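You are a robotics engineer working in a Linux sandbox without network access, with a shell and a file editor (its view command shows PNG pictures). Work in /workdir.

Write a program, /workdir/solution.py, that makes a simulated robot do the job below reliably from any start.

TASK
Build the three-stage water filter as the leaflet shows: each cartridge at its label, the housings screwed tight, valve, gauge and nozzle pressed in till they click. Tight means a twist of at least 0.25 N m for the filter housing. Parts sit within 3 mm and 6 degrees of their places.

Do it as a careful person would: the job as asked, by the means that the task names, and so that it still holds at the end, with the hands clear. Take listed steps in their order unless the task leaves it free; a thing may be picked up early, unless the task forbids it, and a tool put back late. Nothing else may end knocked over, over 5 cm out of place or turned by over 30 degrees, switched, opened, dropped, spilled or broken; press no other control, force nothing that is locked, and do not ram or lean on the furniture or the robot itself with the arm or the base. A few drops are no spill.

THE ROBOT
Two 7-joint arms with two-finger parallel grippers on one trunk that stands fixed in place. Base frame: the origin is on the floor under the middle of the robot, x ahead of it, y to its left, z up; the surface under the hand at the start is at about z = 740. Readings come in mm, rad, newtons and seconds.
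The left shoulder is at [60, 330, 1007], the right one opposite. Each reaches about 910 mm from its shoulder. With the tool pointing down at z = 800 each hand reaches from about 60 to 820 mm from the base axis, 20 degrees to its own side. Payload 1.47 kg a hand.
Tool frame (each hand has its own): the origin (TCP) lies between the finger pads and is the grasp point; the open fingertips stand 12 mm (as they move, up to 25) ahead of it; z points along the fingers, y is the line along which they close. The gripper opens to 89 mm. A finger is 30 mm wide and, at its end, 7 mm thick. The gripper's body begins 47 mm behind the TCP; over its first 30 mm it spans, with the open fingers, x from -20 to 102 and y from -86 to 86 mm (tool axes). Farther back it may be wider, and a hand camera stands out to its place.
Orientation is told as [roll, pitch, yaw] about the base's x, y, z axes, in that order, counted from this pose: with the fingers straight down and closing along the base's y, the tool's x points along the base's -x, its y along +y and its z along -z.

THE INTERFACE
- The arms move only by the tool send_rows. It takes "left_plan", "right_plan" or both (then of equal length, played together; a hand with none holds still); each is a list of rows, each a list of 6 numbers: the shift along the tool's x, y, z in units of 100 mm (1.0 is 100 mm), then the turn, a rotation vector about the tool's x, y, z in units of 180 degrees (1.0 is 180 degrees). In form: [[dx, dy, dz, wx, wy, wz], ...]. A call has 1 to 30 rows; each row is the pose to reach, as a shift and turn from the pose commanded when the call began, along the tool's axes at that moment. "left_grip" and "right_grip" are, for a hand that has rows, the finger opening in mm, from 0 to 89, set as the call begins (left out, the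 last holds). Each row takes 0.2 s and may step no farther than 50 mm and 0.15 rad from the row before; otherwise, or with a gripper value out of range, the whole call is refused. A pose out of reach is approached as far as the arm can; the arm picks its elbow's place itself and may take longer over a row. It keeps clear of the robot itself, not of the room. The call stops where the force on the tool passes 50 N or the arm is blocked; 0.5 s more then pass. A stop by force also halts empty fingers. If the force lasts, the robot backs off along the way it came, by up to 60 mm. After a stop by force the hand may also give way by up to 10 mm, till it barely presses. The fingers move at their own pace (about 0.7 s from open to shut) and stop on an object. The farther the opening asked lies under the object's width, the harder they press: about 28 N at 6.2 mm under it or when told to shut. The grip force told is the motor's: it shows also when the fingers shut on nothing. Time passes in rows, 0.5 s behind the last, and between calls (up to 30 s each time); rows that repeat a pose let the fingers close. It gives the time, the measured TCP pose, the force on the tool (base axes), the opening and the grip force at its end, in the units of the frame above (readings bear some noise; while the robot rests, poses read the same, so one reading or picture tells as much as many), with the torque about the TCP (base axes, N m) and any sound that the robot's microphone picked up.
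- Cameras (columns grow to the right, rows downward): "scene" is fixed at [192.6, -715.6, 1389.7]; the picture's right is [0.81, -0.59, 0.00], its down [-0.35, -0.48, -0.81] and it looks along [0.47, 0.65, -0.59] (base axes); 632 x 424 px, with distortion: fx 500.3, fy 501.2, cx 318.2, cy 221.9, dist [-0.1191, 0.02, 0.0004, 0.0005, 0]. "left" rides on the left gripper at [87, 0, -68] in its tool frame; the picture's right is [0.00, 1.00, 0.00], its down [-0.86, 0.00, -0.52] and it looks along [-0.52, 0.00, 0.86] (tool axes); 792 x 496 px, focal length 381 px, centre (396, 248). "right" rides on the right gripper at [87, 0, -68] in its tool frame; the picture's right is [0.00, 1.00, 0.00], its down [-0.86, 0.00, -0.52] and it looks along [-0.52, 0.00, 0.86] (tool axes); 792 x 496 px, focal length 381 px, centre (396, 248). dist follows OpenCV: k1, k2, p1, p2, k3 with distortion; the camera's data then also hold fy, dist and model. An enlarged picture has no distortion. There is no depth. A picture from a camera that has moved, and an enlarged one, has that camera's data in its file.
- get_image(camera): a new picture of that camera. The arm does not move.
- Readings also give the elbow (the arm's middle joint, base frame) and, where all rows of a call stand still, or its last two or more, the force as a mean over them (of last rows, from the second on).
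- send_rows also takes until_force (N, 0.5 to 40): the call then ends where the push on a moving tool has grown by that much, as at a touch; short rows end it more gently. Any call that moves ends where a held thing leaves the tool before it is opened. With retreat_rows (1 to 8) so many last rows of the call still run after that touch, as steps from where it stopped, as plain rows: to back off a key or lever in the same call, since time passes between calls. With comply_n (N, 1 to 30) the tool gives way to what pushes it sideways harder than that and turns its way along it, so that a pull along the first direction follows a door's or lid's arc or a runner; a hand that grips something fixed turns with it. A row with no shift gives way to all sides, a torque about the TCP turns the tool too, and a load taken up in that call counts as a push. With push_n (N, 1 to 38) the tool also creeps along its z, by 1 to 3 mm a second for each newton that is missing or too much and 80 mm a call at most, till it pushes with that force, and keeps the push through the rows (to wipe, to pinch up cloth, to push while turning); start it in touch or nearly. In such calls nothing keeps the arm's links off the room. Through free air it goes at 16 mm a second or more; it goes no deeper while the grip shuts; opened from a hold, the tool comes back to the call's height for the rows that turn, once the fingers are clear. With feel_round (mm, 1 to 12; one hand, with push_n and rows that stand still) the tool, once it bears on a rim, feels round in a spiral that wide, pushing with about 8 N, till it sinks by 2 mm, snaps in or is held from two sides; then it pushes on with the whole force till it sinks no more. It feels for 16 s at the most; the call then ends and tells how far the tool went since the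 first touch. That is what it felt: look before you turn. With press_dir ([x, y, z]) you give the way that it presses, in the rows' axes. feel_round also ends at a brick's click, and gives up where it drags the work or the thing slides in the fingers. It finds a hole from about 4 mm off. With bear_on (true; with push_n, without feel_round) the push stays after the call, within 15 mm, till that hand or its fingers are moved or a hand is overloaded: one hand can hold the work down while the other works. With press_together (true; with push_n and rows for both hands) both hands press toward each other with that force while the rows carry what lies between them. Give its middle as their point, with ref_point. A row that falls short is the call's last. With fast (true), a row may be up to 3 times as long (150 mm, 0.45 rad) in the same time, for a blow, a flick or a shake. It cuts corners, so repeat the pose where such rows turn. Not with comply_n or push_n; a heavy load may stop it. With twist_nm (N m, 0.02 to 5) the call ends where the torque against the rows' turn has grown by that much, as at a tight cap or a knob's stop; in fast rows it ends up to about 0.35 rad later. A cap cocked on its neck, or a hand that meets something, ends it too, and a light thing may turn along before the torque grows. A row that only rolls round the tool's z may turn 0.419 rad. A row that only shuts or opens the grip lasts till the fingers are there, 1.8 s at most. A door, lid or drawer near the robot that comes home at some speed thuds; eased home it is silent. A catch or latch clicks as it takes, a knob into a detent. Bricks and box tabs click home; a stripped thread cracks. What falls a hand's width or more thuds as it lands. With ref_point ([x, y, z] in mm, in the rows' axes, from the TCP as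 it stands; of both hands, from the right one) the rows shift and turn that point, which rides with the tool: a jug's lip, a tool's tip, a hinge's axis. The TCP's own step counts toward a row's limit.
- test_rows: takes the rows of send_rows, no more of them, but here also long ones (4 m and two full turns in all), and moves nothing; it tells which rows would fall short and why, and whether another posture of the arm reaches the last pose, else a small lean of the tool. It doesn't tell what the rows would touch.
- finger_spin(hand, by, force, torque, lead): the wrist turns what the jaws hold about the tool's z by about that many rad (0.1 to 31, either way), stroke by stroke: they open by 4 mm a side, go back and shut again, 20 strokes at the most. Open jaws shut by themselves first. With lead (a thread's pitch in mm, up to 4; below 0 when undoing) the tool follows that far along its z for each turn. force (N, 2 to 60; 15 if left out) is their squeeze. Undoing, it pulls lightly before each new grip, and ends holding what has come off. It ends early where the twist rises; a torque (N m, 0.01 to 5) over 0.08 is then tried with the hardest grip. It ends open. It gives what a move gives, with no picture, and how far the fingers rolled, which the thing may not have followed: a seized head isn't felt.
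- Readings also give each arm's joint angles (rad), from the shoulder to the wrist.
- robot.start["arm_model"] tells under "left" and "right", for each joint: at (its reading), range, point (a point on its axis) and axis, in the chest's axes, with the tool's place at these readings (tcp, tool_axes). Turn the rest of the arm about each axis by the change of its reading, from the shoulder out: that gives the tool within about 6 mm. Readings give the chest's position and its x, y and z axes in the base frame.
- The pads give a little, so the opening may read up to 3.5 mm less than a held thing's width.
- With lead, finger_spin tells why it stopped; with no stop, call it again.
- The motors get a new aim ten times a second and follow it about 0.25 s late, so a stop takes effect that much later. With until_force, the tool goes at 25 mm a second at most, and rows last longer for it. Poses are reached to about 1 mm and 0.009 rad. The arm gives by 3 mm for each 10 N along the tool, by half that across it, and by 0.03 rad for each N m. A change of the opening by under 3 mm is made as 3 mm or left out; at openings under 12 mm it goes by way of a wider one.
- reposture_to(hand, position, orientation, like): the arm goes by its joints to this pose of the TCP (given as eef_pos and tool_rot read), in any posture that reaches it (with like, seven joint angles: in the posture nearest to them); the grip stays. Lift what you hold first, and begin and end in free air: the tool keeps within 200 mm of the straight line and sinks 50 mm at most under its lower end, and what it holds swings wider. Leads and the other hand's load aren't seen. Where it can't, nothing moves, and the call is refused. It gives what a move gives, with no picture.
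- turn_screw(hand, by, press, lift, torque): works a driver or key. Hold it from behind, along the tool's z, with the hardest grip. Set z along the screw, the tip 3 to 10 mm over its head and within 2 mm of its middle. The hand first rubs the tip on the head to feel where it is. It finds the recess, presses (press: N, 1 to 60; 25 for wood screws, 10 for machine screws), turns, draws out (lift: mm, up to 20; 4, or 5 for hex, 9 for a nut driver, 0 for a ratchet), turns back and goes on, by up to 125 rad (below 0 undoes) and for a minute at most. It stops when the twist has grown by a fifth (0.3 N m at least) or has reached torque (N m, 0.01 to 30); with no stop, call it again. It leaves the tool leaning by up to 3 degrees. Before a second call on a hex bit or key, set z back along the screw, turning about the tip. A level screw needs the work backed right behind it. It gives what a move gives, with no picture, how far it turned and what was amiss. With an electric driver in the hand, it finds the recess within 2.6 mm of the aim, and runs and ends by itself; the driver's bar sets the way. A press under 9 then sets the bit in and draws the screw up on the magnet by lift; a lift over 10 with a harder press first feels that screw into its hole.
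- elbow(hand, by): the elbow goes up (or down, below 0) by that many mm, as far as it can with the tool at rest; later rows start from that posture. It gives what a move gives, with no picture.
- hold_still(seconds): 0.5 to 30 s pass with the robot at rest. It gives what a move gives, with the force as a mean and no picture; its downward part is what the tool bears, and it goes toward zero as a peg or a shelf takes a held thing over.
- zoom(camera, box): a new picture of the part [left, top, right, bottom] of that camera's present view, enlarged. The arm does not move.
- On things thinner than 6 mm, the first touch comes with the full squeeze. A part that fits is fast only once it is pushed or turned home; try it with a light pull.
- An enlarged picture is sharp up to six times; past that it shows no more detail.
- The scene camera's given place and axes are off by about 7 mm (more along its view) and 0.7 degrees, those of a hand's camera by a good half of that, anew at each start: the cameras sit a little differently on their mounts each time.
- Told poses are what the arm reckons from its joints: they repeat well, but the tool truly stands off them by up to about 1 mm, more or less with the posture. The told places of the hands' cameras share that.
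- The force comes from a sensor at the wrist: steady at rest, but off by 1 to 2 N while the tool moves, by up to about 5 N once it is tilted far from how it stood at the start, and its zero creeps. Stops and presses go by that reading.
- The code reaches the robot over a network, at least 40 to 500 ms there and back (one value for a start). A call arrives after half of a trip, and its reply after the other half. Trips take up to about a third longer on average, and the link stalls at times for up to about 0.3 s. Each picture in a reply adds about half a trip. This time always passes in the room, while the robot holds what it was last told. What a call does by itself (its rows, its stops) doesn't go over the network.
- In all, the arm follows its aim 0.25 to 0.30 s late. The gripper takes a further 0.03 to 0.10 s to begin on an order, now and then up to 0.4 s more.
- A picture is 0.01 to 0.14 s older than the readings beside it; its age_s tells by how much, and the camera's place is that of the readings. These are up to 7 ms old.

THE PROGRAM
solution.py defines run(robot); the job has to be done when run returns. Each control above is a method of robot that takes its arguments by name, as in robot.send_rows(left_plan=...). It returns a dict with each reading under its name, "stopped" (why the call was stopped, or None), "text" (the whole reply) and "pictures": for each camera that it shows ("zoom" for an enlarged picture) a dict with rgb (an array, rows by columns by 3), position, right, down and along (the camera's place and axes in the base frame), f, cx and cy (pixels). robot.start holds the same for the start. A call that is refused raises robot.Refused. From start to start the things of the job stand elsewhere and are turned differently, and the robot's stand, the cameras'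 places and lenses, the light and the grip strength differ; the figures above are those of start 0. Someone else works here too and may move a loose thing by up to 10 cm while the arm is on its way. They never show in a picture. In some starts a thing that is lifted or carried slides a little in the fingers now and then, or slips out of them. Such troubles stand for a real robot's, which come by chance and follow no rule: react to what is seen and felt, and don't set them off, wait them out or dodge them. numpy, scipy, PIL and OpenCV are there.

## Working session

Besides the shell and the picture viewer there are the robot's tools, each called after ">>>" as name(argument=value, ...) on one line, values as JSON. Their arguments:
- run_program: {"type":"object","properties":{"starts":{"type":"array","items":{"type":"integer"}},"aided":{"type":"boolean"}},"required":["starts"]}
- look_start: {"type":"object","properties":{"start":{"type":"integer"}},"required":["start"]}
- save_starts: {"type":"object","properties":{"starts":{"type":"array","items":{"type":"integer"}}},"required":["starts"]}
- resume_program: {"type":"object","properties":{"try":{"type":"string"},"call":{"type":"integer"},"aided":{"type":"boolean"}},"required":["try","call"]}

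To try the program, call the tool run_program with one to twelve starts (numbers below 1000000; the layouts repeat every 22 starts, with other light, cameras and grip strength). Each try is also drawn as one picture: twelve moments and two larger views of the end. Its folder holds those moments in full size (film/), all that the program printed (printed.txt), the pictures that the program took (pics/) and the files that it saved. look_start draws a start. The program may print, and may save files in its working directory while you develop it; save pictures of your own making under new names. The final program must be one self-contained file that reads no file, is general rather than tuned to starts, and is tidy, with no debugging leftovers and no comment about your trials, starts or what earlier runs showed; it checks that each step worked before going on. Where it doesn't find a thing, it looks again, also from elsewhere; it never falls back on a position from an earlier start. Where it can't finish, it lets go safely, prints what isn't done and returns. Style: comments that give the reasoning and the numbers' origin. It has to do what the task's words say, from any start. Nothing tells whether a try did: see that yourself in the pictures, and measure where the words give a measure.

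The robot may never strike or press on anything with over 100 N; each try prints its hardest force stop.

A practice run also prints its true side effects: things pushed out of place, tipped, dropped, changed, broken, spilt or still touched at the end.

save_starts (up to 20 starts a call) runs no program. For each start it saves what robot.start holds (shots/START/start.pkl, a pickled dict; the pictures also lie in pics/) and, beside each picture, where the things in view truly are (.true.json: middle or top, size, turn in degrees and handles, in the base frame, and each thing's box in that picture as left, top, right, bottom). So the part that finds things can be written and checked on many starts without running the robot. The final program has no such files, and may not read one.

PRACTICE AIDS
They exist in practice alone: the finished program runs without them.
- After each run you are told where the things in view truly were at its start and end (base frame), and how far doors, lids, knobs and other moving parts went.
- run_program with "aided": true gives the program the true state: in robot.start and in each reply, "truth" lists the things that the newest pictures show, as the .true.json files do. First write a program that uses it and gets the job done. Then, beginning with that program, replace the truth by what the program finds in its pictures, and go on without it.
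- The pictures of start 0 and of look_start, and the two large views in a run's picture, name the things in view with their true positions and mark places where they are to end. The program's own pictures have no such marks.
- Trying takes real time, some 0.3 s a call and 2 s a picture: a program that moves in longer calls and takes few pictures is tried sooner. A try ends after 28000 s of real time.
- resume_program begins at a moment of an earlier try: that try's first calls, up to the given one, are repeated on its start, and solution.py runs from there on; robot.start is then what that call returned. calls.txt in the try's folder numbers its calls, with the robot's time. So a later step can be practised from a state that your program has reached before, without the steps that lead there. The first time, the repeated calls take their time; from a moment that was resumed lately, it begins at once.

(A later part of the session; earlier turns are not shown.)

View /workdir/runs/064_start3005/film.png

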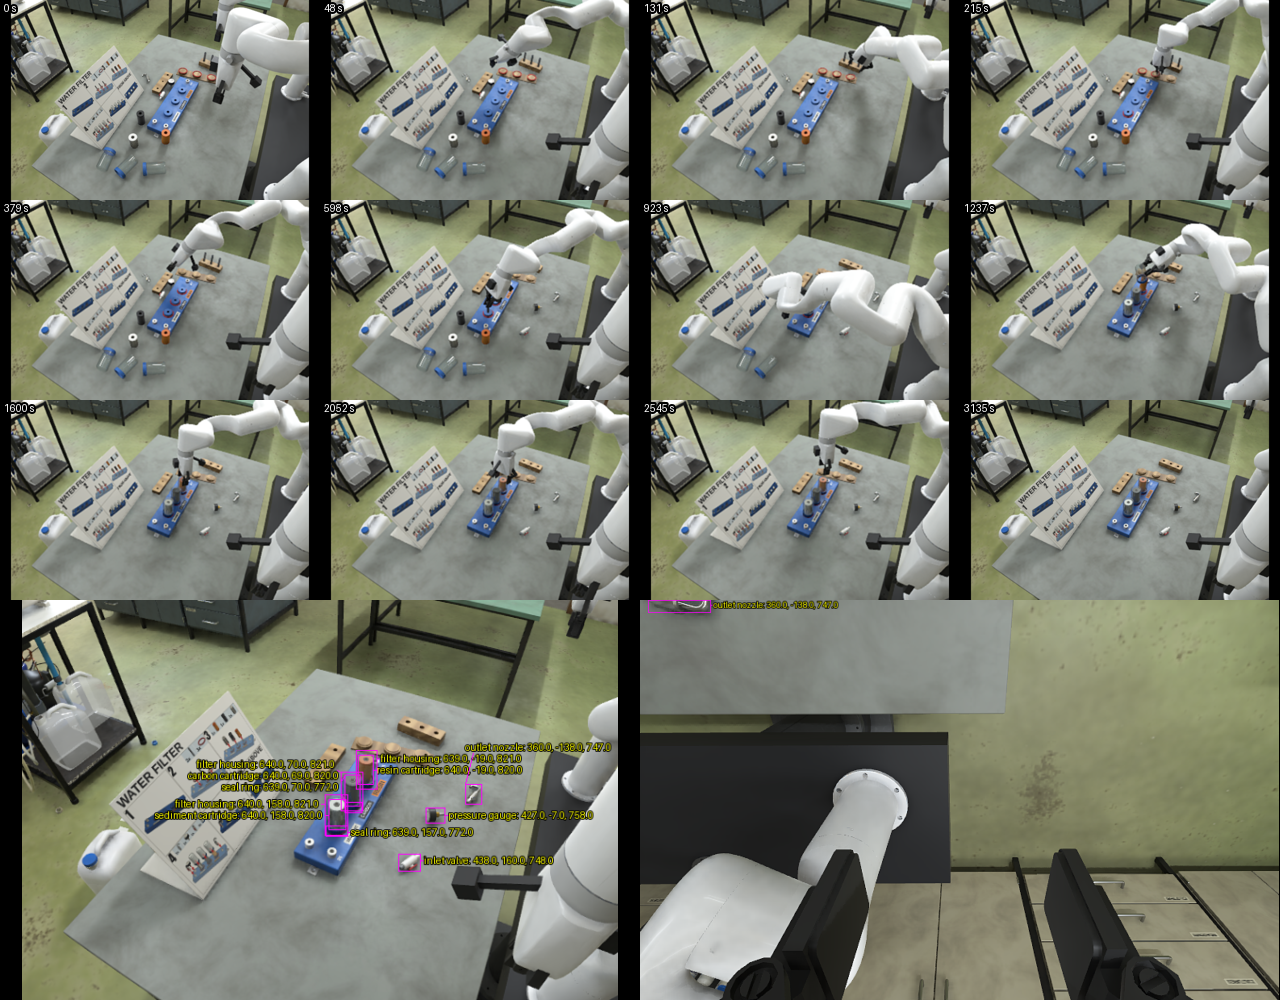

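```bash
cd /workdir; cat src/p7_job.py | sed -n 1,520p
```

```text
# ---------------------------------------------------------------------------
# Keeping track of the things, and getting about among them.
# ---------------------------------------------------------------------------

# What there is to find. Those things come first that hide or hold others.
STOCK = [LEAFLET, *STANDS, *[RING] * 3, *CARTRIDGES.values(), *[HOUSING] * 3, VALVE, GAUGE, NOZZLE, *[TUBE] * 3]
IN_REACH = (150, -1050), (1150, 1050)
OVER_LEAFLET = 1020.0  # the leaflet is the tallest thing; its top stands at 1004
SURE, DOUBTFUL = 0.2, 0.12  # things have a merit of 0.25 to 0.7 where they are, and near 0 elsewhere


def viewpoint(eye, yaw, lean):
    """The tool pose that puts its camera at `eye`. At a lean of 31 degrees that looks straight down."""
    attitude = turn(z=rad(yaw)) @ pose(TOOL_DOWN) @ turn(y=rad(lean))
    return shift(*eye) @ attitude @ shift(*-CAMERA[:3, 3])


def backed(stance):
    return stance.tool @ shift(z=-stance.back)


class Bench:
    """The table with what is known to be on it, and the two arms."""

    def __init__(self, robot):
        self.arms = [Arm(robot, "left"), Arm(robot, "right")]
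        self.things = []
        self.room = Room(self.arms, self.things, OVER_LEAFLET)
        self.manifold = self.table = None
        self.slid = {kind: np.zeros(3) for kind in STANDS}  # how far the hands have moved these
        self.refuted = []  # things that have turned out not to be where they were taken to be
        self.lost = []  # where missing things were last seen
        self.stance = None  # the latest that a hand has made for
        self.asides = itertools.cycle((70, -70, 0))  # each look over the table is from a little elsewhere

    def all_of(self, kind):
        return [thing for thing in self.things if thing.kind is kind]

    def forget(self, thing):
        self.things.remove(thing)
        self.refuted.append(thing)

    def clicks(self):
        return sum(arm.clicks for arm in self.arms)

    # --- getting about ---

    def go(self, arm, tool, joints=None):
        """Takes an arm to a pose: straight if that is near, else up, across and down."""
        (joints,), _ = arm.chain.solve(tool, joints)
        if not self.room.straight(arm, tool, joints):
            self.rise(arm)
            for stop in self.room.route(arm, self.room.clear_above(arm, tool, joints)[1]):
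                arm.swing(stop)
        arm.line(tool)

    def rise(self, arm):
        arm.ascend((self.room.clear_above(arm, arm.aim, arm.joints)[0] - arm.aim)[2, 3])

    def park(self, *arms):
        for arm in arms:
            if apart(arm.pose, parking(arm)) > 20:
                self.go(arm, parking(arm))

    def use(self, arm):
        """Only one arm at a time is over the table."""
        self.park(*(other for other in self.arms if other is not arm))

    def hover(self, stance, height=HOVER):
        arm, self.stance = stance.arm, stance
        self.use(arm)
        arm.grip(stance.opening)
        self.go(arm, raised(backed(stance), height), stance.joints)

    def withdraw(self, stance):
        """Lets go of what the hand holds, and leaves it by the planned way."""
        arm = stance.arm
        arm.load = None
        arm.grip(stance.opening)
        if stance.back:
            arm.line(arm.aim @ shift(z=-stance.back), 8)
        arm.ascend(HOVER, 10)

    # --- looking ---

    def pictures_from(self, arm, tools):
        """Pictures from those of some poses that an arm can take safely."""
        views = []
        for tool in tools:
            joints, good = arm.chain.solve(tool)
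            if good[0] and (self.room.clearance(arm, tool, joints)[:, 0] > (AMPLE - 5, -5)).all():
                self.use(arm)
                try:
                    self.go(arm, tool)
                except Refusal:
                    continue
                if not arm.load and arm.opening < WIDEST - 5:
                    arm.grip(WIDEST)
                views.append(arm.picture())
        return views

    def overview(self, aside=0.0):
        """Eight pictures from 460 mm above the table, which show each place in reach at least twice."""
        return [view for arm in self.arms for view in self.pictures_from(arm, [
            viewpoint((x - abs(aside), arm.side * y + aside, 1200), 180, 31)
            for x, y in ((480, 560), (780, 520), (780, 170), (480, 170))])]

    def look_round(self, arm, spot, distance, count):
        """Pictures of a spot, from sides that differ as much as the arm allows."""
        tools = [viewpoint(spot, yaw, lean) @ CAMERA @ shift(z=-distance) @ inverse(CAMERA)
                 for lean in (45, 0, 60, 20) for yaw in range(180, 540, 30)]
        joints, good = arm.chain.solve(tools)
        good &= (self.room.clearance(arm, tools, joints).T > (AMPLE - 5, -5)).all(1)
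        tools, chosen = [tool for tool, fine in zip(tools, good) if fine], []
        while tools and len(chosen) < count:
            chosen.append(max(tools, key=lambda tool: min((apart(tool @ CAMERA, other @ CAMERA) for other in chosen), default=0)))
        return self.pictures_from(arm, sorted(chosen, key=lambda tool: wrap(yaw_of(tool))))

    def look_down(self, spot, distance):
        """A picture from straight over a spot, from the working arm if that gets there."""
        tools = [viewpoint(spot + distance * UP, yaw, 31) for yaw in range(0, 360, 30)]
        for arm in sorted(self.arms, key=lambda arm: arm is not self.working_arm()):
            for i in np.argsort(np.abs(arm.chain.solve(tools)[0] - arm.joints).sum(1)):
                for view in self.pictures_from(arm, [tools[i]]):
                    return view
        raise Trouble("no camera gets over its goal")

    def working_arm(self):
        return max(self.arms, key=lambda arm: apart(arm.pose, parking(arm)))

    def nearest_arm(self, spot):
        return min(self.arms, key=lambda arm: np.linalg.norm(arm.chain.shoulder - spot))

    def survey(self):
        """Finds the manifold, calibrates both cameras on it, and then finds all the rest."""
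        for arm in self.arms:
            arm.mounting = np.eye(4)
            arm.ascend(max(0, OVER_LEAFLET + 90 - arm.pose[2, 3]))
        views, self.room.cruise = [], OVER_LEAFLET
        for aside in (0, 70, -70):
            self.things.clear()
            views = views[-8:] + self.overview(aside)
            self.table = Plan(views, [], *IN_REACH).table()
            for kind in (MANIFOLD, LEAFLET):
                worth, thing = Plan(views, self.things, *IN_REACH).search(kind, self.table)
                self.things += [thing] if worth > DOUBTFUL else []
            if len(self.things) == 2:
                break
        else:
            raise Trouble("the manifold and the leaflet are not to be seen")
        self.manifold, leaflet = self.things
        self.manifold.fitted, self.room.cruise = True, CRUISE
        middle = apply(self.manifold.pose, (0, 0, DECK))
        close = [view for arm in self.arms[::-1] for view in self.look_round(arm, middle + (0, 50 * arm.side, 0), 270, 4)]
        calibrate(self.arms, self.manifold, views + close)
        if merit(self.manifold, close, ()) < SURE:
            raise Trouble("the views of the manifold do not agree")
        self.things.remove(leaflet)  # it is found anew, now that the cameras are known
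        self.take_stock(views, *IN_REACH)
        for _ in range(2):
            if self.missing():
                self.take_stock(self.overview(next(self.asides)), *IN_REACH)
        return close

    def missing(self):
        return list((collections.Counter(STOCK) - collections.Counter(thing.kind for thing in self.things)).elements())

    def take_stock(self, views, low, high, fallen=False):
        """Forgets the things that new pictures show to be gone, and looks for all that are missing.
        A poor match is looked at from nearer by."""
        for thing in list(self.things):
            inside = (low < thing.middle[:2]).all() and (thing.middle[:2] < high).all()
            if inside and not thing.fitted and self.gone(thing, views):
                self.forget(thing)
        for kind in self.missing() if views else ():
            worth, thing = Plan(views, self.things, low, high, self.refuted).search(kind, self.table, fallen)
            if DOUBTFUL / 2 < worth < 1.4 * SURE:
                views = views + self.look_round(self.nearest_arm(thing.middle), thing.middle, 260, 3)
                worth, thing = Plan(views, self.things, low, high, self.refuted).search(kind, self.table, fallen)
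            if worth > SURE:
                self.things.append(thing)

    def gone(self, thing, views, doubt=3.0):
        """Whether pictures show that a thing is not where it was. If it is there, its pose is refined."""
        others = [other for other in self.things if other is not thing]
        some = thing.skin[::len(thing.kind.skin) // 30]
        views = best_views(thing, [view for view in views if view.sees(some, others).mean() > 0.4], others) if views else []
        if not views:
            return False
        guesses = [Thing(thing.kind, thing.pose)]
        if thing.kind is NOZZLE and abs(thing.pose[2, 2]) < 0.3:  # from afar, a shadow may have passed for its thin spout
            guesses.append(Thing(NOZZLE, thing.pose @ turn(z=2 * math.atan2(*thing.pose[2, 1::-1]))))
        for guess in guesses:
            fit(guess, views, others, (doubt, doubt, 0, 0, 0, doubt / max(thing.kind.radius, 40)))
        worth = [merit(guess, views, others) - 0.04 * i for i, guess in enumerate(guesses)]
        if max(worth) < DOUBTFUL:
            return True
        thing.pose = guesses[np.argmax(worth)].pose
        return False

    def search_near(self, spot):
        """Looks for what is missing: round a spot first, and then all over the table."""
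        spot = np.array([*spot[:2], TABLE])
        self.take_stock(self.look_round(self.nearest_arm(spot), spot, 360, 4), spot[:2] - 260, spot[:2] + 260, True)
        if self.missing():
            self.take_stock(self.overview(next(self.asides)), *IN_REACH, True)


# ---------------------------------------------------------------------------
# Handling single things.
# ---------------------------------------------------------------------------

# The way of a fingertip that cocks a ring: its distance from the peg's axis, and its height. It comes
# down beside the ring, slides up the post below it, goes in over the peg, and lets the ring down.
COCKING = [(34, 80), (34, 45), (34, 13), (25, 13.5), (24.6, 15.3), (24.3, 17), (24, 19), (23, 21), (21.5, 22),
           (19.5, 22.7), (19.5, 22.7), (22, 23.5), (25, 25), (28, 26), (31, 28)]
COCKING_OPENING = 66  # the other finger stays clear of the ring


class Hands(Bench):
    """Picking things up and setting them down."""

    def picks(self, thing, anyhow=False):
        """The ways to take a part so that it can be fitted, or else to take a thing anyhow."""
        if thing.kind is not RING:
            return self.room.picks(itertools.chain(rod_grips(thing) if thing.kind not in STANDS else (),
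                                                   loose_grips(thing) if anyhow else ()))
        peg, side, spare = self.peg_under(thing), self.raised_side(thing), 0
        sides = [(0, spin[:3, 0]) for spin in ROUND[::2]] if side is None else [(0, side)]
        if self.needs_cocking(thing):  # best where it overhangs most, and the hand can roll
            sides = [(ramp((peg - thing.middle) @ side, 0.5, 2) + min(self.cocking_ways(thing, side, ring_attitude(side)))[0], side)
                     for _, side in sides]
            spare = RING_RADIUS  # for that the tool goes over the ring's middle
        return self.room.picks(ring_grips(thing, sides, TABLE if peg is None else peg[2]), spare)

    def holder_of(self, ring):
        return next((holder for holder in self.all_of(HOLDER) if holder.distance(ring.middle) < 8), None)

    def riders(self, stand):
        """The parts that lie on a stand or stick in it."""
        return [thing for thing in self.things if thing is not stand
                and (self.holder_of(thing) is stand if thing.kind is RING else stand.distance(thing.skin).min() < -4)]

    def peg_under(self, ring):
        """The top of the holder's post or the manifold's boss that a ring lies on, if any."""
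        pegs = [apply(holder.pose, (x, 0, PEG_TOP)) for holder in self.all_of(HOLDER) for x in POSTS]
        pegs += [apply(self.manifold.pose, (x, 0, BOSS_TOP)) for x in BOSSES]
        return next((peg for peg in pegs if np.linalg.norm(peg - ring.middle) < 22), None)

    def raised_side(self, ring):
        """The side at which a ring stands up, if it does. Round a peg it can lie flat only within 2.1 mm
        of the middle; riding on the peg, it is farther off by 0.8 mm for each degree of its tilt."""
        peg, slope = self.peg_under(ring), -ring.pose[:3, 2] * (1, 1, 0)
        evidence = 30 * slope if peg is None else 45 * slope + (peg - ring.middle) * (1, 1, 0)
        return unit(evidence) if np.linalg.norm(evidence) > 4 else None

    def needs_cocking(self, thing):
        return thing.kind is RING and self.holder_of(thing) and self.raised_side(thing) is None

    def cocking_ways(self, ring, side, attitude):
        """The tool's ways for cocking a ring, each with its cost. Rolled outward, the pad gets under
        the ring's overhang like a ramp; upright, it lifts by friction alone."""
        foot, room = self.peg_under(ring) - PEG_TOP * UP, self.room.without(self.holder_of(ring))
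        points, needs = probe(COCKING_OPENING)
        for roll in (20, 10, 0):
            hand = turn(*rad(roll) * np.cross(UP, side)) @ ring_tool(np.zeros(3), side, attitude, COCKING_OPENING)
            way = [shift(*foot + reach * side + height * UP) @ hand for reach, height in COCKING]
            cramped = room.gaps(np.array([apply(tool, points) for tool in way]), needs, ring)[0].min() < 0
            yield (20 - roll) / 15 + 3 * cramped, way

    def come_to(self, thing, plan):
        """Hovers over a thing, ready to grip it. It or a neighbour may have been moved since they were
        last seen. One picture can mislead in the hand's shadow, so it only calls for a closer look."""
        for _ in range(3):
            move = plan()
            if not move:
                raise Trouble(f"there is no way to move the {thing.kind.name}")
            self.hover(move.pick)
            view, before = move.pick.arm.picture(), thing.pose
            for other in [other for other in self.things if not other.fitted and other.distance(thing.middle) < 150]:
                if self.gone(other, [view]) and not other.doubted:
                    other.doubted = True
                    raise Mishap(f"the {other.kind.name} seems not to be where it was")
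            tool = thing.pose @ inverse(before) @ move.pick.tool
            if apart(tool, move.pick.tool) < 3 and twisted(tool, move.pick.tool) < 0.3:
                return move._replace(pick=move.pick._replace(tool=tool))
        raise Trouble(f"the {thing.kind.name} does not keep still")

    def reach_in(self, stance):
        """Goes from the hover to the grip, stopping at any touch."""
        arm = stance.arm
        arm.line(raised(backed(stance), arm.aim[2, 3] - backed(stance)[2, 3]))
        for tool in (backed(stance), stance.tool) if stance.back else (stance.tool,):
            if arm.touch(tool, 5, 2.5) and apart(arm.pose, tool) > 2.5:
                raise Trouble("the fingers met something on their way")
        arm.settle(stance.tool)

    @staticmethod
    def close_on(arm, thing, held, least, most):
        """Shuts the fingers, which have to stop between two openings. If they miss a wide thing, they go no
        farther than that, or they might hit its neighbours."""
        for opening in (least - 2, 0) if least > 30 else (0,):
            arm.grip(opening)
            if not least < arm.opening < most:
                there = thing.fitted and arm.opening > opening + 1.5
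                raise Trouble(f"the fingers did not close on the {thing.kind.name}", None if there else thing)
        arm.load, arm.held = thing, held

    def grasp(self, thing, plan):
        """Takes hold of a thing as `plan` says, and returns that move."""
        move = self.come_to(thing, plan)
        arm = move.pick.arm
        if thing.kind is RING:
            for attempt in itertools.count():
                if not self.needs_cocking(thing):
                    break
                if attempt == 3:
                    raise Trouble("the seal ring does not come up")
                self.cock(thing, move.pick, 1.2 * attempt)
                move = self.come_to(thing, plan)
                arm = move.pick.arm
            self.reach_in(move.pick)
            # The ring is 4 mm high, so the fingertips have to be right down; yet they must not drag.
            if arm.touch(raised(arm.aim, -7), 2, 0.6):
                arm.follow([raised(arm.aim, 0.5)])
            self.close_on(arm, thing, inverse(arm.pose) @ thing.pose, 2.5, 16)
        else:
            # The pads' give hides up to 3.5 mm, and a part may roll to a narrower side.
            self.reach_in(move.pick)
            self.close_on(arm, thing, move.grip.held, 5 if move.grip.swing else max(5, move.grip.width - 10), move.grip.width + 6)
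        return move

    def take(self, thing, plan):
        """Picks a thing up, and returns the arm."""
        arm = self.grasp(thing, plan).pick.arm
        if arm.touch(raised(arm.aim, 30), 14, 3):
            raise Trouble(f"the {thing.kind.name} is stuck")
        return arm

    def slides(self, stand):
        """The poses to which a stand can be slid. It has to end within 5 cm of its place; 36 mm leave
        some room for the nudges that it gets when its parts are taken."""
        room = Room(self.arms, [thing for thing in self.things if thing not in self.riders(stand)])
        for spin in ROUND[::2]:
            way = [shift(*share * (36 * spin[:3, 0] - self.slid[stand.kind])) @ stand.pose for share in (0.3, 0.6, 1)]
            if room.free(stand, way):
                yield way[-1]

    def slide(self, stand, plan):
        """Slides a block or the holder the short way along the table, which keeps it level under its parts."""
        move = self.grasp(stand, plan)
        arm, before, riders = move.pick.arm, stand.middle, self.riders(stand)
        arm.touch(raised(move.put.tool, arm.aim[2, 3] + 0.5 - move.put.tool[2, 3]), 10, 3)
        way = (stand.middle - before) * (1, 1, 0)
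        self.slid[stand.kind] += way
        for rider in riders:
            rider.pose = shift(*way) @ rider.pose
        self.withdraw(move.put)
        stand.pose = raised(stand.pose, before[2] - stand.middle[2])
        self.gone(stand, [arm.picture()], 5)

    def rake(self, thing):
        """Draws a part out of a corner in which no grip is to be had. Where it then lies has to be seen."""
        stance, way = self.room.rake(thing)
        if not stance:
            raise Trouble(f"no hand gets at the {thing.kind.name}")
        arm = stance.arm
        self.hover(stance)
        arm.touch(backed(stance), 3, 2.5)
        arm.touch(stance.tool, 3)
        if arm.touch(raised(arm.aim, -9), 3) and thing.distance(apply(arm.pose, probe(0)[0])).min() < 3:
            # On its back they hold by friction, for which 4 N are some ten times its weight.
            arm.line(shift(*way) @ arm.aim, 3, push_n=4, press_dir=(-arm.aim[2, :3]).tolist())
        else:
            arm.line(raised(arm.aim, 1.5))  # they are behind it, and must not scrape along the ground
            arm.touch(shift(*way) @ arm.aim, 12, 2.5)
        arm.ascend(HOVER, 10)
        self.things.remove(thing)
        self.lost.append(thing.middle)
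        raise Trouble(f"the {thing.kind.name} had to be raked out of a corner")

    def cock(self, ring, stance, further):
        """A ring lies too close round its peg for a finger to get inside. So one finger pushes its
        wall inward and upward, till that side rides on top of the peg. Where that has failed, it goes
        in `further`; at worst the holder slides that little bit."""
        arm = stance.arm
        side = unit(stance.tool[:3, 1] * (1, 1, 0))
        side *= np.sign(side @ (stance.tool[:3, 3] - ring.middle))
        ways = list(self.cocking_ways(ring, side, pose(stance.tool[:3, :3])))
        way = next((way for _, way in sorted(ways) if arm.chain.solve(way, stance.joints)[1].all()), ways[-1][1])
        arm.grip(COCKING_OPENING)
        arm.line(way[0])
        self.reach_in(stance._replace(tool=way[2], back=0))
        arm.line(way[3], 3)
        arm.follow([shift(*-further * side) @ tool for tool in way[4:]])
        arm.line(way[0], 12)
        view = arm.picture()
        self.gone(self.holder_of(ring), [view], 4)
        ring.pose = shift(*self.peg_under(ring) - 4 * side - 1.5 * UP) @ turn(*rad(4) * np.cross(side, UP))
        fit(ring, [view], self.things, (4, 4, 1, 0.04, 0.04, 0))

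    def measure_load(self, arm, view, felt=False):
        """Finds how a part really sits in the fingers. They keep it in their middle plane, but in
        that plane it may have slid or swung. These look much alike, unless the height of its end has
        just been `felt`. A ring may tip about the line along which it is held.
        Each guess is a slide, a swing, a doubt, and a handicap for how unlikely it is."""
        thing, axis = arm.load, arm.load.pose[:3, 2]
        if thing.kind is RING:
            frame = arm.pose @ shift(z=fingertip(arm.opening))
            likely, unlikely = [(0, 0, (1.5, 1, 1, 0.08, 0.04, 0), 0), (0, 0, (4, 1.5, 3, 0.3, 0.15, 0), 0.06)], []
        else:
            sideways = unit(np.cross(arm.pose[:3, 1], axis))
            pads = apply(arm.pose, (0, 0, fingertip(arm.opening) - PAD))
            frame = pose(np.column_stack([sideways, np.cross(axis, sideways), axis]),
                         thing.pose[:3, 3] + axis * (axis @ (pads - thing.pose[:3, 3])))
            spin = thing.kind.one_sided
            firm, loose = (0.8, 0.6, 1.2, 0.008, 0.02, 0.2 * spin), (2.5, 0.6, 2.5, 0.008, 0.1, 0.3 * spin)
            likely = [(slide, 0, firm, 0.03 * bool(slide)) for slide in range(-18, 7, 3)]
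            likely += [(slide, 0, loose, 0.14) for slide in range(-15, 6, 5)]
            if felt:
                likely = [(0, 0, np.multiply(loose, (1, 1, 0.2, 1, 1, 1)), 0)]
            unlikely = [(slide, swing / 5, loose, 0.2) for slide in range(-18, 19, 6) for swing in range(-4, 5)]
        others = [other for other in self.things if other is not thing]
        start, usual, tried = inverse(frame) @ thing.pose, len(support(thing, [view], others)), []
        for guesses in (likely, unlikely):
            for slide, swing, doubt, handicap in guesses:
                guess = Thing(thing.kind, frame @ turn(y=swing) @ shift(z=slide) @ start)
                fit(guess, [view], others, doubt, frame @ turn(y=swing))
                # Summed, not averaged: a guess that explains more of the part's length is the better one.
                tried.append(((support(guess, [view], others) - 0.3).sum() - handicap * usual, guess.pose))
            thing.pose = max(tried, key=lambda entry: entry[0])[1]
            if edge_share(thing, [view], others) > 0.4:  # a true match has 0.4 to 0.85 of its edges borne out
                break
        arm.held = inverse(arm.pose) @ thing.pose

    @staticmethod
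    def present_grip(arm):
        """The grip by which the load is aimed. A ring counts as lying flat at the height of the
        fingertips, as it falls flat when it is let go."""
        if arm.load.kind is not RING:
            return Grip(0, arm.pose, arm.held, arm.opening + 1)
        tips = apply(arm.pose, [(x, 0, fingertip(arm.opening)) for x in (-PAD, PAD)])[:, 2].min()
        return Grip(0, arm.pose, inverse(arm.pose) @ shift(*arm.load.middle[:2], tips), 6)

    def put(self, arm, goals, rise=HOVER):
        """The stance in which an arm's load gets to one of some poses."""
        self.stance = self.room.put(arm, arm.load, self.present_grip(arm), goals, rise)
        if not self.stance:
            raise Trouble(f"the {arm.load.kind.name} is held so that it can't be set down")
        return self.stance

    def table_poses(self, thing):
        """Groups of poses in which a thing could rest on the free table, with room all round for a
        hand. Its present attitude comes first, and the places that both arms reach best."""
        spots = np.array([(x, y, TABLE + 10.0) for x in range(340, 700, 20) for y in range(-400, 401, 20)
                          if cv2.pointPolygonTest(self.table, (x, y), True) > 60])
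        room = np.min([other.distance(spots) for other in self.things if other is not thing], 0)
        costs, chosen = 3 * ramp(room, 130, 50) + np.hypot(spots[:, 0] - 460, spots[:, 1] / 1.5) / 150, []
        for i in np.argsort(costs):
            if room[i] > 55 and all(np.linalg.norm(spots[i] - spot) > 110 for spot in chosen):
                chosen.append(spots[i])
        rests = [rest for rest, _ in thing.kind.on_table if rest[2, 2] > -0.5]
        if thing.kind is RING:
            rests = [shift(z=3)]
        elif abs(thing.pose[2, 2]) < 0.25:
            rests.insert(0, shift(*-thing.middle[:2], -apply(thing.pose, thing.kind.fine)[:, 2].min()) @ thing.pose)
        for rest, spot in itertools.product(rests, chosen[:3]):
            yield [shift(*spot[:2], TABLE) @ spin @ rest for spin in ROUND[::2]]

    def set_down(self, arm, goals):
        """Sets the load down gently on the table, and sees where it has come to rest."""
        thing, stance = arm.load, self.put(arm, goals)
        self.go(arm, raised(stance.tool, 40), stance.joints)
        arm.touch(raised(arm.aim, TABLE - 8 - thing.skin[:, 2].min()), 3)
        arm.follow([raised(arm.aim, 0.5)])
        thing.pose = arm.pose @ self.present_grip(arm).held
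        self.withdraw(stance)
        thing.pose = at_rest(thing)
        if self.gone(thing, [arm.picture()], 6):
            raise Trouble(f"the {thing.kind.name} has rolled away", thing)

    def from_above(self, thing, tips, width, turning=0.0):
        """The easiest stance of a hand along a standing part's axis, with the fingertips `tips` mm over
        that part's foot, from which the wrist can turn it by some angle. A spout has to lie along the pads."""
        grips = [grip_at(0, thing.pose @ shift(z=tips + PAD) @ spin @ pose(TOOL_DOWN), width, thing.pose)
                 for spin in ROUND[::12 if thing.kind is NOZZLE else 1]]
        stances = [self.room.stance(strain + 0.2 * (apart(arm.pose, parking(arm)) < 20), arm, grips[i].tool, joints, thing, thing.pose, width)
                   for arm in self.arms for strain, i, joints in self.room.reachable(arm, [grip.tool for grip in grips], 45)
                   if arm.chain.can_roll(joints, turning)]
        if not any(stances):
            raise Trouble(f"no hand gets at the {thing.kind.name} from above")
        return min(filter(None, stances), key=lambda stance: stance.cost)

    def set_fingers_on(self, thing, opening):
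        """Sets the fingertips lightly on top of a standing part. Returns the arm and how high the part's foot is."""
        top = thing.kind.top
        stance = self.from_above(thing, top + 6, opening)._replace(opening=opening, back=0)
        arm = stance.arm
        self.hover(stance, 40)
        arm.touch(raised(stance.tool, -20), 3)
        return arm, arm.pose[2, 3] - fingertip(opening) - top


# ---------------------------------------------------------------------------
# The job.
# ---------------------------------------------------------------------------

TIGHT = 0.45     # N m: the 0.25 asked for, and room for the thread's friction and the sensor's error
HARDEST = 47.0   # N: push fits take up to 45, and the robot stops at 50
SEALED = 5.0     # mm over its home: here a fitting has passed its seal, stands firm and meets its catch
# For each fitting: the fingertips' height and its width where it is held from above.
TOP_GRIPS = {VALVE: (55, 12), GAUGE: (32, 38), NOZZLE: (49, 8)}
ATTEMPTS = 12


class Place:
    """Where a part belongs. Over the manifold's foot, its lower end meets what guides it at the
    height `entry`, is let go at `rest`, and ends at `home`."""
```

```bash
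cd /workdir; cat src/p7_job.py | sed -n 520,960p
```

```text
    height `entry`, is let go at `rest`, and ends at `home`."""

    def __init__(self, kind, frame, entry, rest, home):
        self.kind, self.frame, self.entry, self.rest, self.home = kind, frame, entry, rest, home
        self.thing, self.done = None, False
        self.clicks = 0  # how many had been heard before the part was put in
        self.goals = [(0, raised(frame, rest) @ spin) for spin in ROUND]
        self.rise = max(entry - rest + 28, HOVER)


def upright(where):
    """The attitude nearest to a pose's in which its z axis points up."""
    axis = np.cross(where[:3, 2], UP)
    return turn(*unit(axis) * tilt_of(where)) @ pose(where[:3, :3])


class Job(Hands):
    def __init__(self, robot):
        super().__init__(robot)
        self.places = []
        self.nooks = itertools.cycle(itertools.product((-150, 150), (110, -110), (0,)))  # round the manifold

    def lay_out(self, views):
        """The places in the leaflet's order. Each cartridge has the colour of its label."""
        def at(x, y=0.0, facing=0.0):
            return self.manifold.pose @ shift(x, y) @ turn(z=rad(facing))

        def share(label, colour):
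            points = apply(self.manifold.pose, label.skin(3))
            return sum(view.sample(view.colours[colour], view.project(points)[0])[view.sees(points, self.things)].sum(dtype=float)
                       for view in views)

        colours = max(itertools.permutations(CARTRIDGES), key=lambda order: np.prod([1 + share(*pair) for pair in zip(LABELS, order)]))
        tube_top = DECK + 88
        self.places = [
            *(Place(RING, at(x), BOSS_TOP, BOSS_TOP + 3, DECK) for x in BOSSES),
            *(Place(TUBE, at(x), BOSS_TOP, DECK, DECK) for x in BOSSES),
            *(Place(CARTRIDGES[colour], at(x), tube_top, BOSS_TOP, BOSS_TOP) for x, colour in zip(BOSSES, colours)),
            *(Place(HOUSING, at(x), tube_top, BOSS_TOP - 3, DECK + RING_HEIGHT) for x in BOSSES),
            *(Place(kind, at(*port, facing), PORT_TOP, PORT_TOP - STEM + SEALED, PORT_TOP - STEM)
              for kind, port, facing in ((VALVE, VALVE_PORT, -90), (GAUGE, GAUGE_PORT, 0), (NOZZLE, NOZZLE_PORT, 0)))]

    # --- getting a part into a hand ---

    def direct(self, thing, place, room=None, limit=DEAREST):
        """The move straight to a place. A ring that leans steeply has to be laid flat first."""
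        if thing.kind is RING and tilt_of(thing.pose) > rad(22):
            return None
        return (room or self.room).move(thing, self.picks(thing), place.goals, place.rise, limit)

    def move_to(self, thing, goals, picks, limit=DEAREST):
        """Takes a thing to one of some poses, if that can be done."""
        def plan():
            return self.room.move(thing, self.picks(thing, True), goals, HOVER, limit)

        if not goals or not self.room.move(thing, picks, goals, HOVER, limit):
            return False
        if thing.kind in STANDS:
            self.slide(thing, plan)
        else:
            self.set_down(self.take(thing, plan), goals)
        return True

    def draw_near(self, ring):
        """Slides the holder toward the robot, if a ring on it lies beyond the reach of an upright hand."""
        holder = self.holder_of(ring)
        outward = (ring.middle - self.nearest_arm(ring.middle).chain.shoulder) * (1, 1, 0)
        if not holder or np.linalg.norm(outward) < UPRIGHT_REACH:
            return False
        gains = [((holder.pose - where)[:3, 3] @ unit(outward), where) for where in self.slides(holder)]
        return self.move_to(holder, [(ramp(gain, 36, 15), where) for gain, where in gains if gain > 15], self.picks(holder, True))

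    def bring_near(self, thing, place, room):
        """Takes a part to a stopover on the table if that makes its way easier. Says whether it has a way then."""
        direct = self.direct(thing, place, room)
        if direct and direct.cost < CHEAP:
            return True
        if thing.kind is RING and self.draw_near(thing):
            return self.bring_near(thing, place, room)
        picks = self.picks(thing, True)
        for poses in itertools.islice(self.table_poses(thing), 9 if self.room.first_pick(thing, picks) else 0):
            alike = abs(poses[0][2, 2]) > 0.5 and not thing.kind.one_sided
            onward = [self.direct(Thing(thing.kind, where), place, room.without(thing), CHEAP) for where in poses[:1 if alike else None]]
            goals = [(move.cost / 2, where) for move, where in zip(itertools.cycle(onward), poses) if move]
            if self.move_to(thing, goals, picks, direct.cost - REGRIP if direct else DEAREST):
                return True
        return bool(direct)

    def make_room(self, thing):
        """Moves a neighbour away from a part that no hand gets at, best one that alone is to blame.
        Another part is set aside, a stand is slid."""
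        picks = self.picks(thing, True)
        near = [other for other in self.things if other is not thing and not other.fitted and other.kind is not LEAFLET
                and other.distance(thing.skin).min() < 70 and not (other.kind is RING and self.holder_of(other))]
        for other in sorted(near, key=lambda other: (not self.room.without(other).first_pick(thing, picks), other.distance(thing.middle))):
            if other.kind in STANDS:
                freed = [(self.room.without(other, Thing(other.kind, where)).first_pick(thing, picks), where) for where in self.slides(other)]
                goals = [(pick.cost, where) for pick, where in freed if pick]
            else:
                goals = [(i, where) for i, poses in enumerate(self.table_poses(other)) for where in poses]
            if self.move_to(other, goals, self.picks(other, True)):
                return True
        return False

    def find_way(self, thing, place, room):
        for _ in range(3):
            if self.bring_near(thing, place, room):
                return
            if not self.make_room(thing):
                break
        self.rake(thing)

    def prepare(self):
        """The housings will bar the way to fittings that lie behind the manifold, so those are fetched
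        beforehand. The gauge goes first, as it topples at a touch; then those that need no room made."""
        built = [Thing(HOUSING, raised(place.frame, place.home)) for place in self.places if place.kind is HOUSING]

        def room():
            return Room(self.arms, built + [thing for thing in self.things if thing.kind in (MANIFOLD, LEAFLET, *STANDS, *TOP_GRIPS)])

        places = sorted((place for place in self.places if place.kind in TOP_GRIPS), key=lambda place: place.kind is not GAUGE)
        for place in [place for place in places if not self.bring_near(self.loose(place)[0], place, room())]:
            self.find_way(self.loose(place)[0], place, room())

    def loose(self, place):
        """The parts that there are for a place. One that lies on the manifold is in the way, so it comes first."""
        things = [thing for thing in self.all_of(place.kind) if not thing.fitted]
        if not things:
            raise Trouble(f"no {place.kind.name} is to be seen")
        return [thing for thing in things if self.manifold.distance(thing.skin).min() < 3 and thing.skin[:, 2].min() > TABLE + 5] or things

    def fetch(self, place):
        """Takes the handiest part for a place, and returns the arm."""
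        loose = self.loose(place)
        thing = min(loose, key=lambda thing: getattr(self.direct(thing, place), "cost", DEAREST)) if len(loose) > 1 else loose[0]
        self.find_way(thing, place, self.room)
        return self.take(thing, lambda: self.direct(thing, place))

    # --- fitting it ---

    def mouth(self, place, view):
        """Where a part's lower end has to enter, as seen in the same picture as the part: so the
        errors of the arm and the camera cancel. A core tube may lean in its bore."""
        manifold = Thing(MANIFOLD, self.manifold.pose)
        fit(manifold, [view], [thing for thing in self.things if thing is not self.manifold], (0.8, 0.8, 0.5, 0, 0, 0))
        foot = manifold.pose @ inverse(self.manifold.pose) @ place.frame
        if place.kind in CARTRIDGES.values():
            tube = min(self.all_of(TUBE), key=lambda tube: apart(tube.pose, foot))
            tube.pose = raised(foot, DECK)
            fit(tube, [view], self.things, (0.3, 0.3, 0.3, 0.015, 0.015, 0), raised(foot, BOSS_TOP - 7))
            return apply(tube.pose, (0, 0, place.entry - DECK)), foot[:3, 3]
        return apply(foot, (0, 0, place.entry)), foot[:3, 3]

    def aim(self, arm, place, felt):
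        """Holds the load upright just over its place. Returns the stance, the mouth and the foot of that
        place, and the tool's pose for the load's lower end at the origin. The load is measured from
        24 mm up: lower down, the mouth's rim would be taken for its own."""
        thing = arm.load
        goals = place.goals
        for gap in (36, 16, 16) if thing.kind is RING else (24, 24, 24):
            stance = self.put(arm, goals, place.rise)
            self.go(arm, raised(stance.tool, place.entry - place.rest + gap), stance.joints)
            view = arm.picture()
            self.measure_load(arm, view, felt)
            if edge_share(thing, [view], self.things) < 0.18 or thing.kind is RING and tilt_of(thing.pose) > rad(25):
                raise Trouble(f"the {thing.kind.name} hangs askew")
            mouth, foot = self.mouth(place, view)
            held = self.present_grip(arm).held
            now = arm.pose @ held
            goals = [(3 * twisted(spin, np.eye(4)), shift(*foot + place.rest * UP) @ upright(now) @ spin) for spin in ROUND]
            if gap < 36 and tilt_of(now) < rad(3) and np.linalg.norm((now[:3, 3] - mouth)[:2]) < 4:
                break
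        tool = upright(now) @ inverse(held)
        arm.settle(shift(*mouth + 14 * UP) @ tool)  # still clear, if the load has slid since
        return stance, mouth, foot, tool

    def guide(self, arm, place):
        """Aims the load at its place, lowers it by feel, and lets it go."""
        thing, fitting = arm.load, place.kind in TOP_GRIPS
        for attempt in range(3):
            stance, mouth, foot, tool = self.aim(arm, place, attempt > 0)
            rest = foot + place.rest * UP
            if thing.kind is RING:
                # The inner finger comes to rest on the boss, and from there the ring falls round it.
                arm.touch(shift(*mouth - 3 * UP) @ tool, 2, 0.8)
                break
            # A fitting meets its seal 4 mm down. Other parts may seem up to 12 mm higher than they are, after a slide.
            aimed = mouth[2] - 3.5 if fitting else rest[2]
            self.lower(arm, aimed, [shift(*point) @ tool for point in (mouth - 5 * UP, rest - 4 * UP)])
            entered = thing.pose[2, 3] < min(mouth[2] - 1.5, aimed + 12)
            if entered and fitting:
                # Only a push tells the seal, which yields, from the port's rim. The grip passes on some 22 N.
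                self.push_past_seal(arm, rest, 18 + 4 * attempt)
                entered = thing.pose[2, 3] < mouth[2] - 6
            if entered:
                break
            # What holds it up is a rim, which tells how high its end truly is.
            rims = [mouth[2], foot[2] + BOSS_TOP] if thing.kind is HOUSING else [mouth[2]]
            rim = min(rims, key=lambda height: abs(height - thing.pose[2, 3]))
            arm.held = inverse(arm.pose) @ raised(thing.pose, rim - thing.pose[2, 3])
            arm.ascend(mouth[2] + 24 - rim, 8)
        else:
            raise Trouble(f"the {thing.kind.name} does not go into its place")
        arm.follow([raised(arm.aim, 0.5)])
        self.withdraw(stance)

    def insert(self, arm, place):
        """Puts the load into its place. That a round part is there is seen, or in doubt felt;
        a fitting is inspected before it is pressed."""
        thing, place.clicks = arm.load, self.clicks()
        try:
            self.guide(arm, place)
            sure = thing.kind is HOUSING or abs(thing.pose[2, 3] - TABLE - place.rest) < 2.5
        except Mishap:  # what slips out on the last stretch may have fallen right into its place
            if np.linalg.norm((thing.pose - place.frame)[:2, 3]) > 10:
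                raise
            self.free_hand(arm)
            sure = False
        thing.pose = raised(place.frame, place.rest)
        if thing.kind is RING:
            self.see_seated(thing, place, arm.picture())
        elif thing.kind not in TOP_GRIPS and not (sure and self.seen_at(thing, thing.pose, arm.picture()) > DOUBTFUL):
            self.feel_in_place(thing, place, place.rest)
        place.thing, thing.fitted = thing, True

    @staticmethod
    def lower(arm, height, way):
        """Lowers the load till it rests. Where a rim holds it up, the hand feels round for the hole:
        gently, or the part would swing in the fingers."""
        for tool in way:
            if arm.touch(tool, 3.5):
                break
        before = math.inf
        while height + 1.8 < arm.load.pose[2, 3] < before - 1.5:
            before = arm.load.pose[2, 3]
            arm.follow([arm.aim] * 2, push_n=5, feel_round=4, press_dir=(-arm.aim[2, :3]).tolist())
            if arm.load.pose[2, 3] > height:
                arm.follow([raised(arm.aim, 1)])
                arm.touch(raised(arm.aim, height - 4 - arm.load.pose[2, 3]), 3.5)

    def push_past_seal(self, arm, foot, force):
        """Sets a fitting upright in the mouth of its port, and pushes it in so far that it stands alone."""
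        held = arm.held
        self.measure_load(arm, arm.picture())
        if np.linalg.norm((arm.load.pose[:3, 3] - foot)[:2]) > 2:  # its end is in the port, so that match is wrong
            arm.held = held
        now = arm.pose @ arm.held
        if tilt_of(now) > rad(2):
            arm.line(shift(*foot[:2], now[2, 3] + 0.5) @ upright(now) @ inverse(arm.held), 1)
        arm.press(force, now[2, 3] - foot[2] - 1.2)

    def seen_at(self, thing, seat, view):
        """How well a picture bears out that a round part stands in some pose, give or take its play."""
        others, guess = [other for other in self.things if other is not thing], Thing(thing.kind, seat)
        fit(guess, [view], others, (0.8, 0.8, 1, 0.02, 0.02, 0), seat)
        return merit(guess, [view], others)

    def see_seated(self, ring, place, view):
        """Makes sure that a ring lies flat round its boss. Cocked, it has one side on the boss's top."""
        others, seat = [other for other in self.things if other is not ring], raised(place.frame, place.home)
        cocked = [Thing(RING, seat @ way @ shift(3, 0, 7.5) @ turn(y=rad(16))) for way in ROUND[::3]]
        for guess in cocked:
            fit(guess, [view], others, (3, 3, 1, 0.06, 0.06, 0))
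        guess, worth = max(cocked, key=lambda guess: merit(guess, [view], others)), self.seen_at(ring, seat, view)
        if merit(guess, [view], others) > max(worth + 0.03, SURE) and tilt_of(guess.pose) > rad(8):
            ring.pose = guess.pose
            raise Trouble("the seal ring lies cocked on its boss")
        if worth < 1.5 * SURE:  # its red shows well, so that a seated ring has 0.6
            raise Trouble("the seal ring is not at its place", ring)
        ring.pose = seat

    def feel_in_place(self, thing, place, highest):
        """Makes sure by touch that a part's foot is between its home and some height. A core tube is the
        highest thing at its boss, so for a cartridge the fingers come down on either side of it."""
        arm, foot = self.set_fingers_on(thing, 22 * (thing.kind in CARTRIDGES.values()))
        arm.ascend(HOVER)
        thing.pose = raised(place.frame, foot - TABLE)
        if foot - TABLE < place.home - 2.5:
            raise Trouble(f"the {thing.kind.name} is not at its place", thing)
        if foot - TABLE > highest + 2.5:
            fit(thing, [arm.picture()], self.things, (3, 3, 0, 0, 0, 0))
            raise Trouble(f"the {thing.kind.name} is not down in its place")

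    def tighten(self, place):
        """Screws a housing down on its ring, and feels that it is down. The thread's pitch is 3 mm."""
        thing = place.thing
        stance = self.from_above(thing, 76, 54)
        arm = stance.arm
        self.hover(stance, 40)
        self.reach_in(stance)
        tight = any("torque" in arm.call("finger_spin", None, hand=arm.name, by=22, force=20, torque=TIGHT, lead=3)
                    for _ in range(2))
        self.withdraw(stance)
        self.feel_in_place(thing, place, place.home)
        if not tight:
            raise Trouble("the housing does not come tight")

    def inspect(self, place):
        """Finds how deep a fitting stands in its port, how it leans and which way it faces."""
        thing, middle = place.thing, apply(place.frame, (0, 0, 75))
        others = [other for other in self.things if other is not thing]
        views = self.look_round(self.working_arm(), middle, 230, 3)
        seat = raised(place.frame, place.rest)
        guesses = [Thing(thing.kind, raised(seat, height) @ spin) for height in (-4, 3)
                   for spin in (ROUND[::2] if thing.kind.one_sided else ROUND[:1])]
        # Few of its edges tell its turn, so one round is spent on that alone.
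        for doubt, keep in (((0.4, 0.4, 2.5, 0.03, 0.03, 0.15), 4), ((0.3, 0.3, 1, 0.02, 0.02, 0.07), 3),
                            ((0, 0, 0, 0, 0, 0.15), 3), ((0.2, 0.2, 0.5, 0.01, 0.01, 0.03), 1)):
            for guess in guesses:
                fit(guess, views, others, doubt, seat, rough=keep > 3)
            guesses = sorted(guesses, key=lambda guess: -merit(guess, views, others))[:keep]
        if merit(guesses[0], views, others) < DOUBTFUL:
            self.feel_in_place(thing, place, place.entry)
        thing.pose = guesses[0].pose
        # From the side its turn may be 8 degrees off; from above it is good to 2.
        true_turn(thing, self.look_down(middle, 170))

    def seat(self, place):
        """Turns a fitting the way the leaflet shows, and presses it home. That takes more than the
        grip can pass on, so the fingertips bear on the shoulder of valve or nozzle, or on the gauge's rim."""
        thing, pushes = place.thing, 0
        for attempt in range(9):
            self.inspect(place)
            error = wrap(yaw_of(place.frame) - yaw_of(thing.pose))
            height = thing.pose[2, 3] - TABLE
            # The gauge meets its catch only 1 mm over its home, so the height alone proves nothing.
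            # Without a click, a part is home only if the hardest push has thrice failed to move it.
            home = height < place.home + SEALED if self.clicks() > place.clicks else height < place.home + SEALED / 2 and pushes > 2
            if home and abs(error) < rad(2 + attempt / 4):
                return
            # Once it is home it turns hard, so a wide turn is checked before the push.
            push = not home and abs(error) < rad(20)
            error = np.clip(error, -2.4, 2.4)  # the wrist's range always has room for this much
            tips, width = TOP_GRIPS[thing.kind]
            stance = self.from_above(thing, tips, width, error)
            arm = stance.arm
            self.hover(stance, 45)
            self.reach_in(stance)
            self.close_on(arm, thing, inverse(stance.tool) @ thing.pose, width - 4, width + 4)
            goal = shift(*place.frame[:2, 3], TABLE + height) @ turn(z=yaw_of(thing.pose) + error) @ inverse(arm.held)
            arm.line(goal, 10, 0.02 if home else 0.12)
            arm.settle(goal)
            if push and thing.kind is not GAUGE:
                arm.press(HARDEST, 20)
            self.withdraw(stance)
            if push and thing.kind is GAUGE:
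                arm, _ = self.set_fingers_on(thing, 26)
                arm.press(HARDEST - 3, 20)
                arm.ascend(20)
            pushes += push
        raise Trouble(f"the {thing.kind.name} does not go home")

    def fill(self, place):
        if not place.thing:
            arm = next((arm for arm in self.arms if arm.load), None) or self.fetch(place)
            self.insert(arm, place)
        if place.kind is HOUSING:
            self.tighten(place)
        elif place.kind in TOP_GRIPS:
            self.seat(place)
        place.done = True

    # --- when something goes wrong ---

    def free_hand(self, arm):
        """Leaves an arm empty and above the things."""
        if arm.load and not arm.load.fitted:
            self.rise(arm)
            # If the fingers are in the way, it has to drop the last bit.
            self.set_down(arm, [(i + drop, raised(where, drop)) for i, poses in enumerate(self.table_poses(arm.load))
                                for where in poses for drop in (0, 12, 24, 48)])
        arm.load = None
        if apart(arm.pose, parking(arm)) > 20:
            arm.grip(arm.opening + 14)
            self.rise(arm)

    def recover(self):
        """Frees the hands, and looks where the trouble was. What has not turned up there may lie hidden by the manifold."""
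        spot = self.working_arm().pose[:3, 3]
        if self.missing():
            spot = self.lost.pop() if self.lost else apply(self.manifold.pose, next(self.nooks))
        for arm in self.arms:
            self.free_hand(arm)
        self.search_near(spot)
        for place, ring in itertools.product(self.places[:3], self.all_of(RING)):
            # A ring may have slipped round a boss by itself.
            if not place.thing and not ring.fitted and apart(ring.pose, raised(place.frame, place.home)) < 3.5:
                for view in self.look_round(self.nearest_arm(ring.middle), ring.middle, 180, 1):
                    self.see_seated(ring, place, view)
                    place.thing, ring.fitted = ring, True

    def persist(self, step, *arguments):
        """Does a step. After trouble it recovers and tries anew, in another way if the way may be to blame."""
        for arm in self.arms:
            arm.shunned.clear()
        for attempt in range(ATTEMPTS):
            self.stance = None
            try:
                if attempt and self.places:
                    self.recover()
                return step(*arguments)
            except Trouble as trouble:
                print(f"Trying again, as {trouble}.")
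                if self.stance and not isinstance(trouble, Mishap):
                    self.stance.arm.shunned.append(self.stance.tool)
                if trouble.lost:
                    self.forget(trouble.lost)
                    self.lost.append(trouble.lost.middle)
                    for place in self.places:
                        if place.thing is trouble.lost:
                            place.thing, place.done = None, False
        raise Trouble(f"{ATTEMPTS} attempts have failed")

    def build(self):
        self.lay_out(self.persist(self.survey))
        for place in self.places:
            if place is self.places[3]:
                self.persist(self.prepare)
            self.persist(self.fill, place)

    def leave(self):
        """Sets down whatever is still held, and takes the hands away."""
        for arm in self.arms:
            try:
                self.free_hand(arm)
                self.park(arm)
            except Trouble as trouble:
                print(f"The {arm.name} arm stays where it is, as {trouble}.")


def run(robot):
    job = Job(robot)
    try:
        job.build()
    except Exception as trouble:  # whatever the cause, the hands have to let go safely
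        undone = [place.kind.name for place in job.places if not place.done] or ["all parts"]
        print(f"Giving up: {trouble}. Not fitted: {', '.join(undone)}.")
    job.leave()
```

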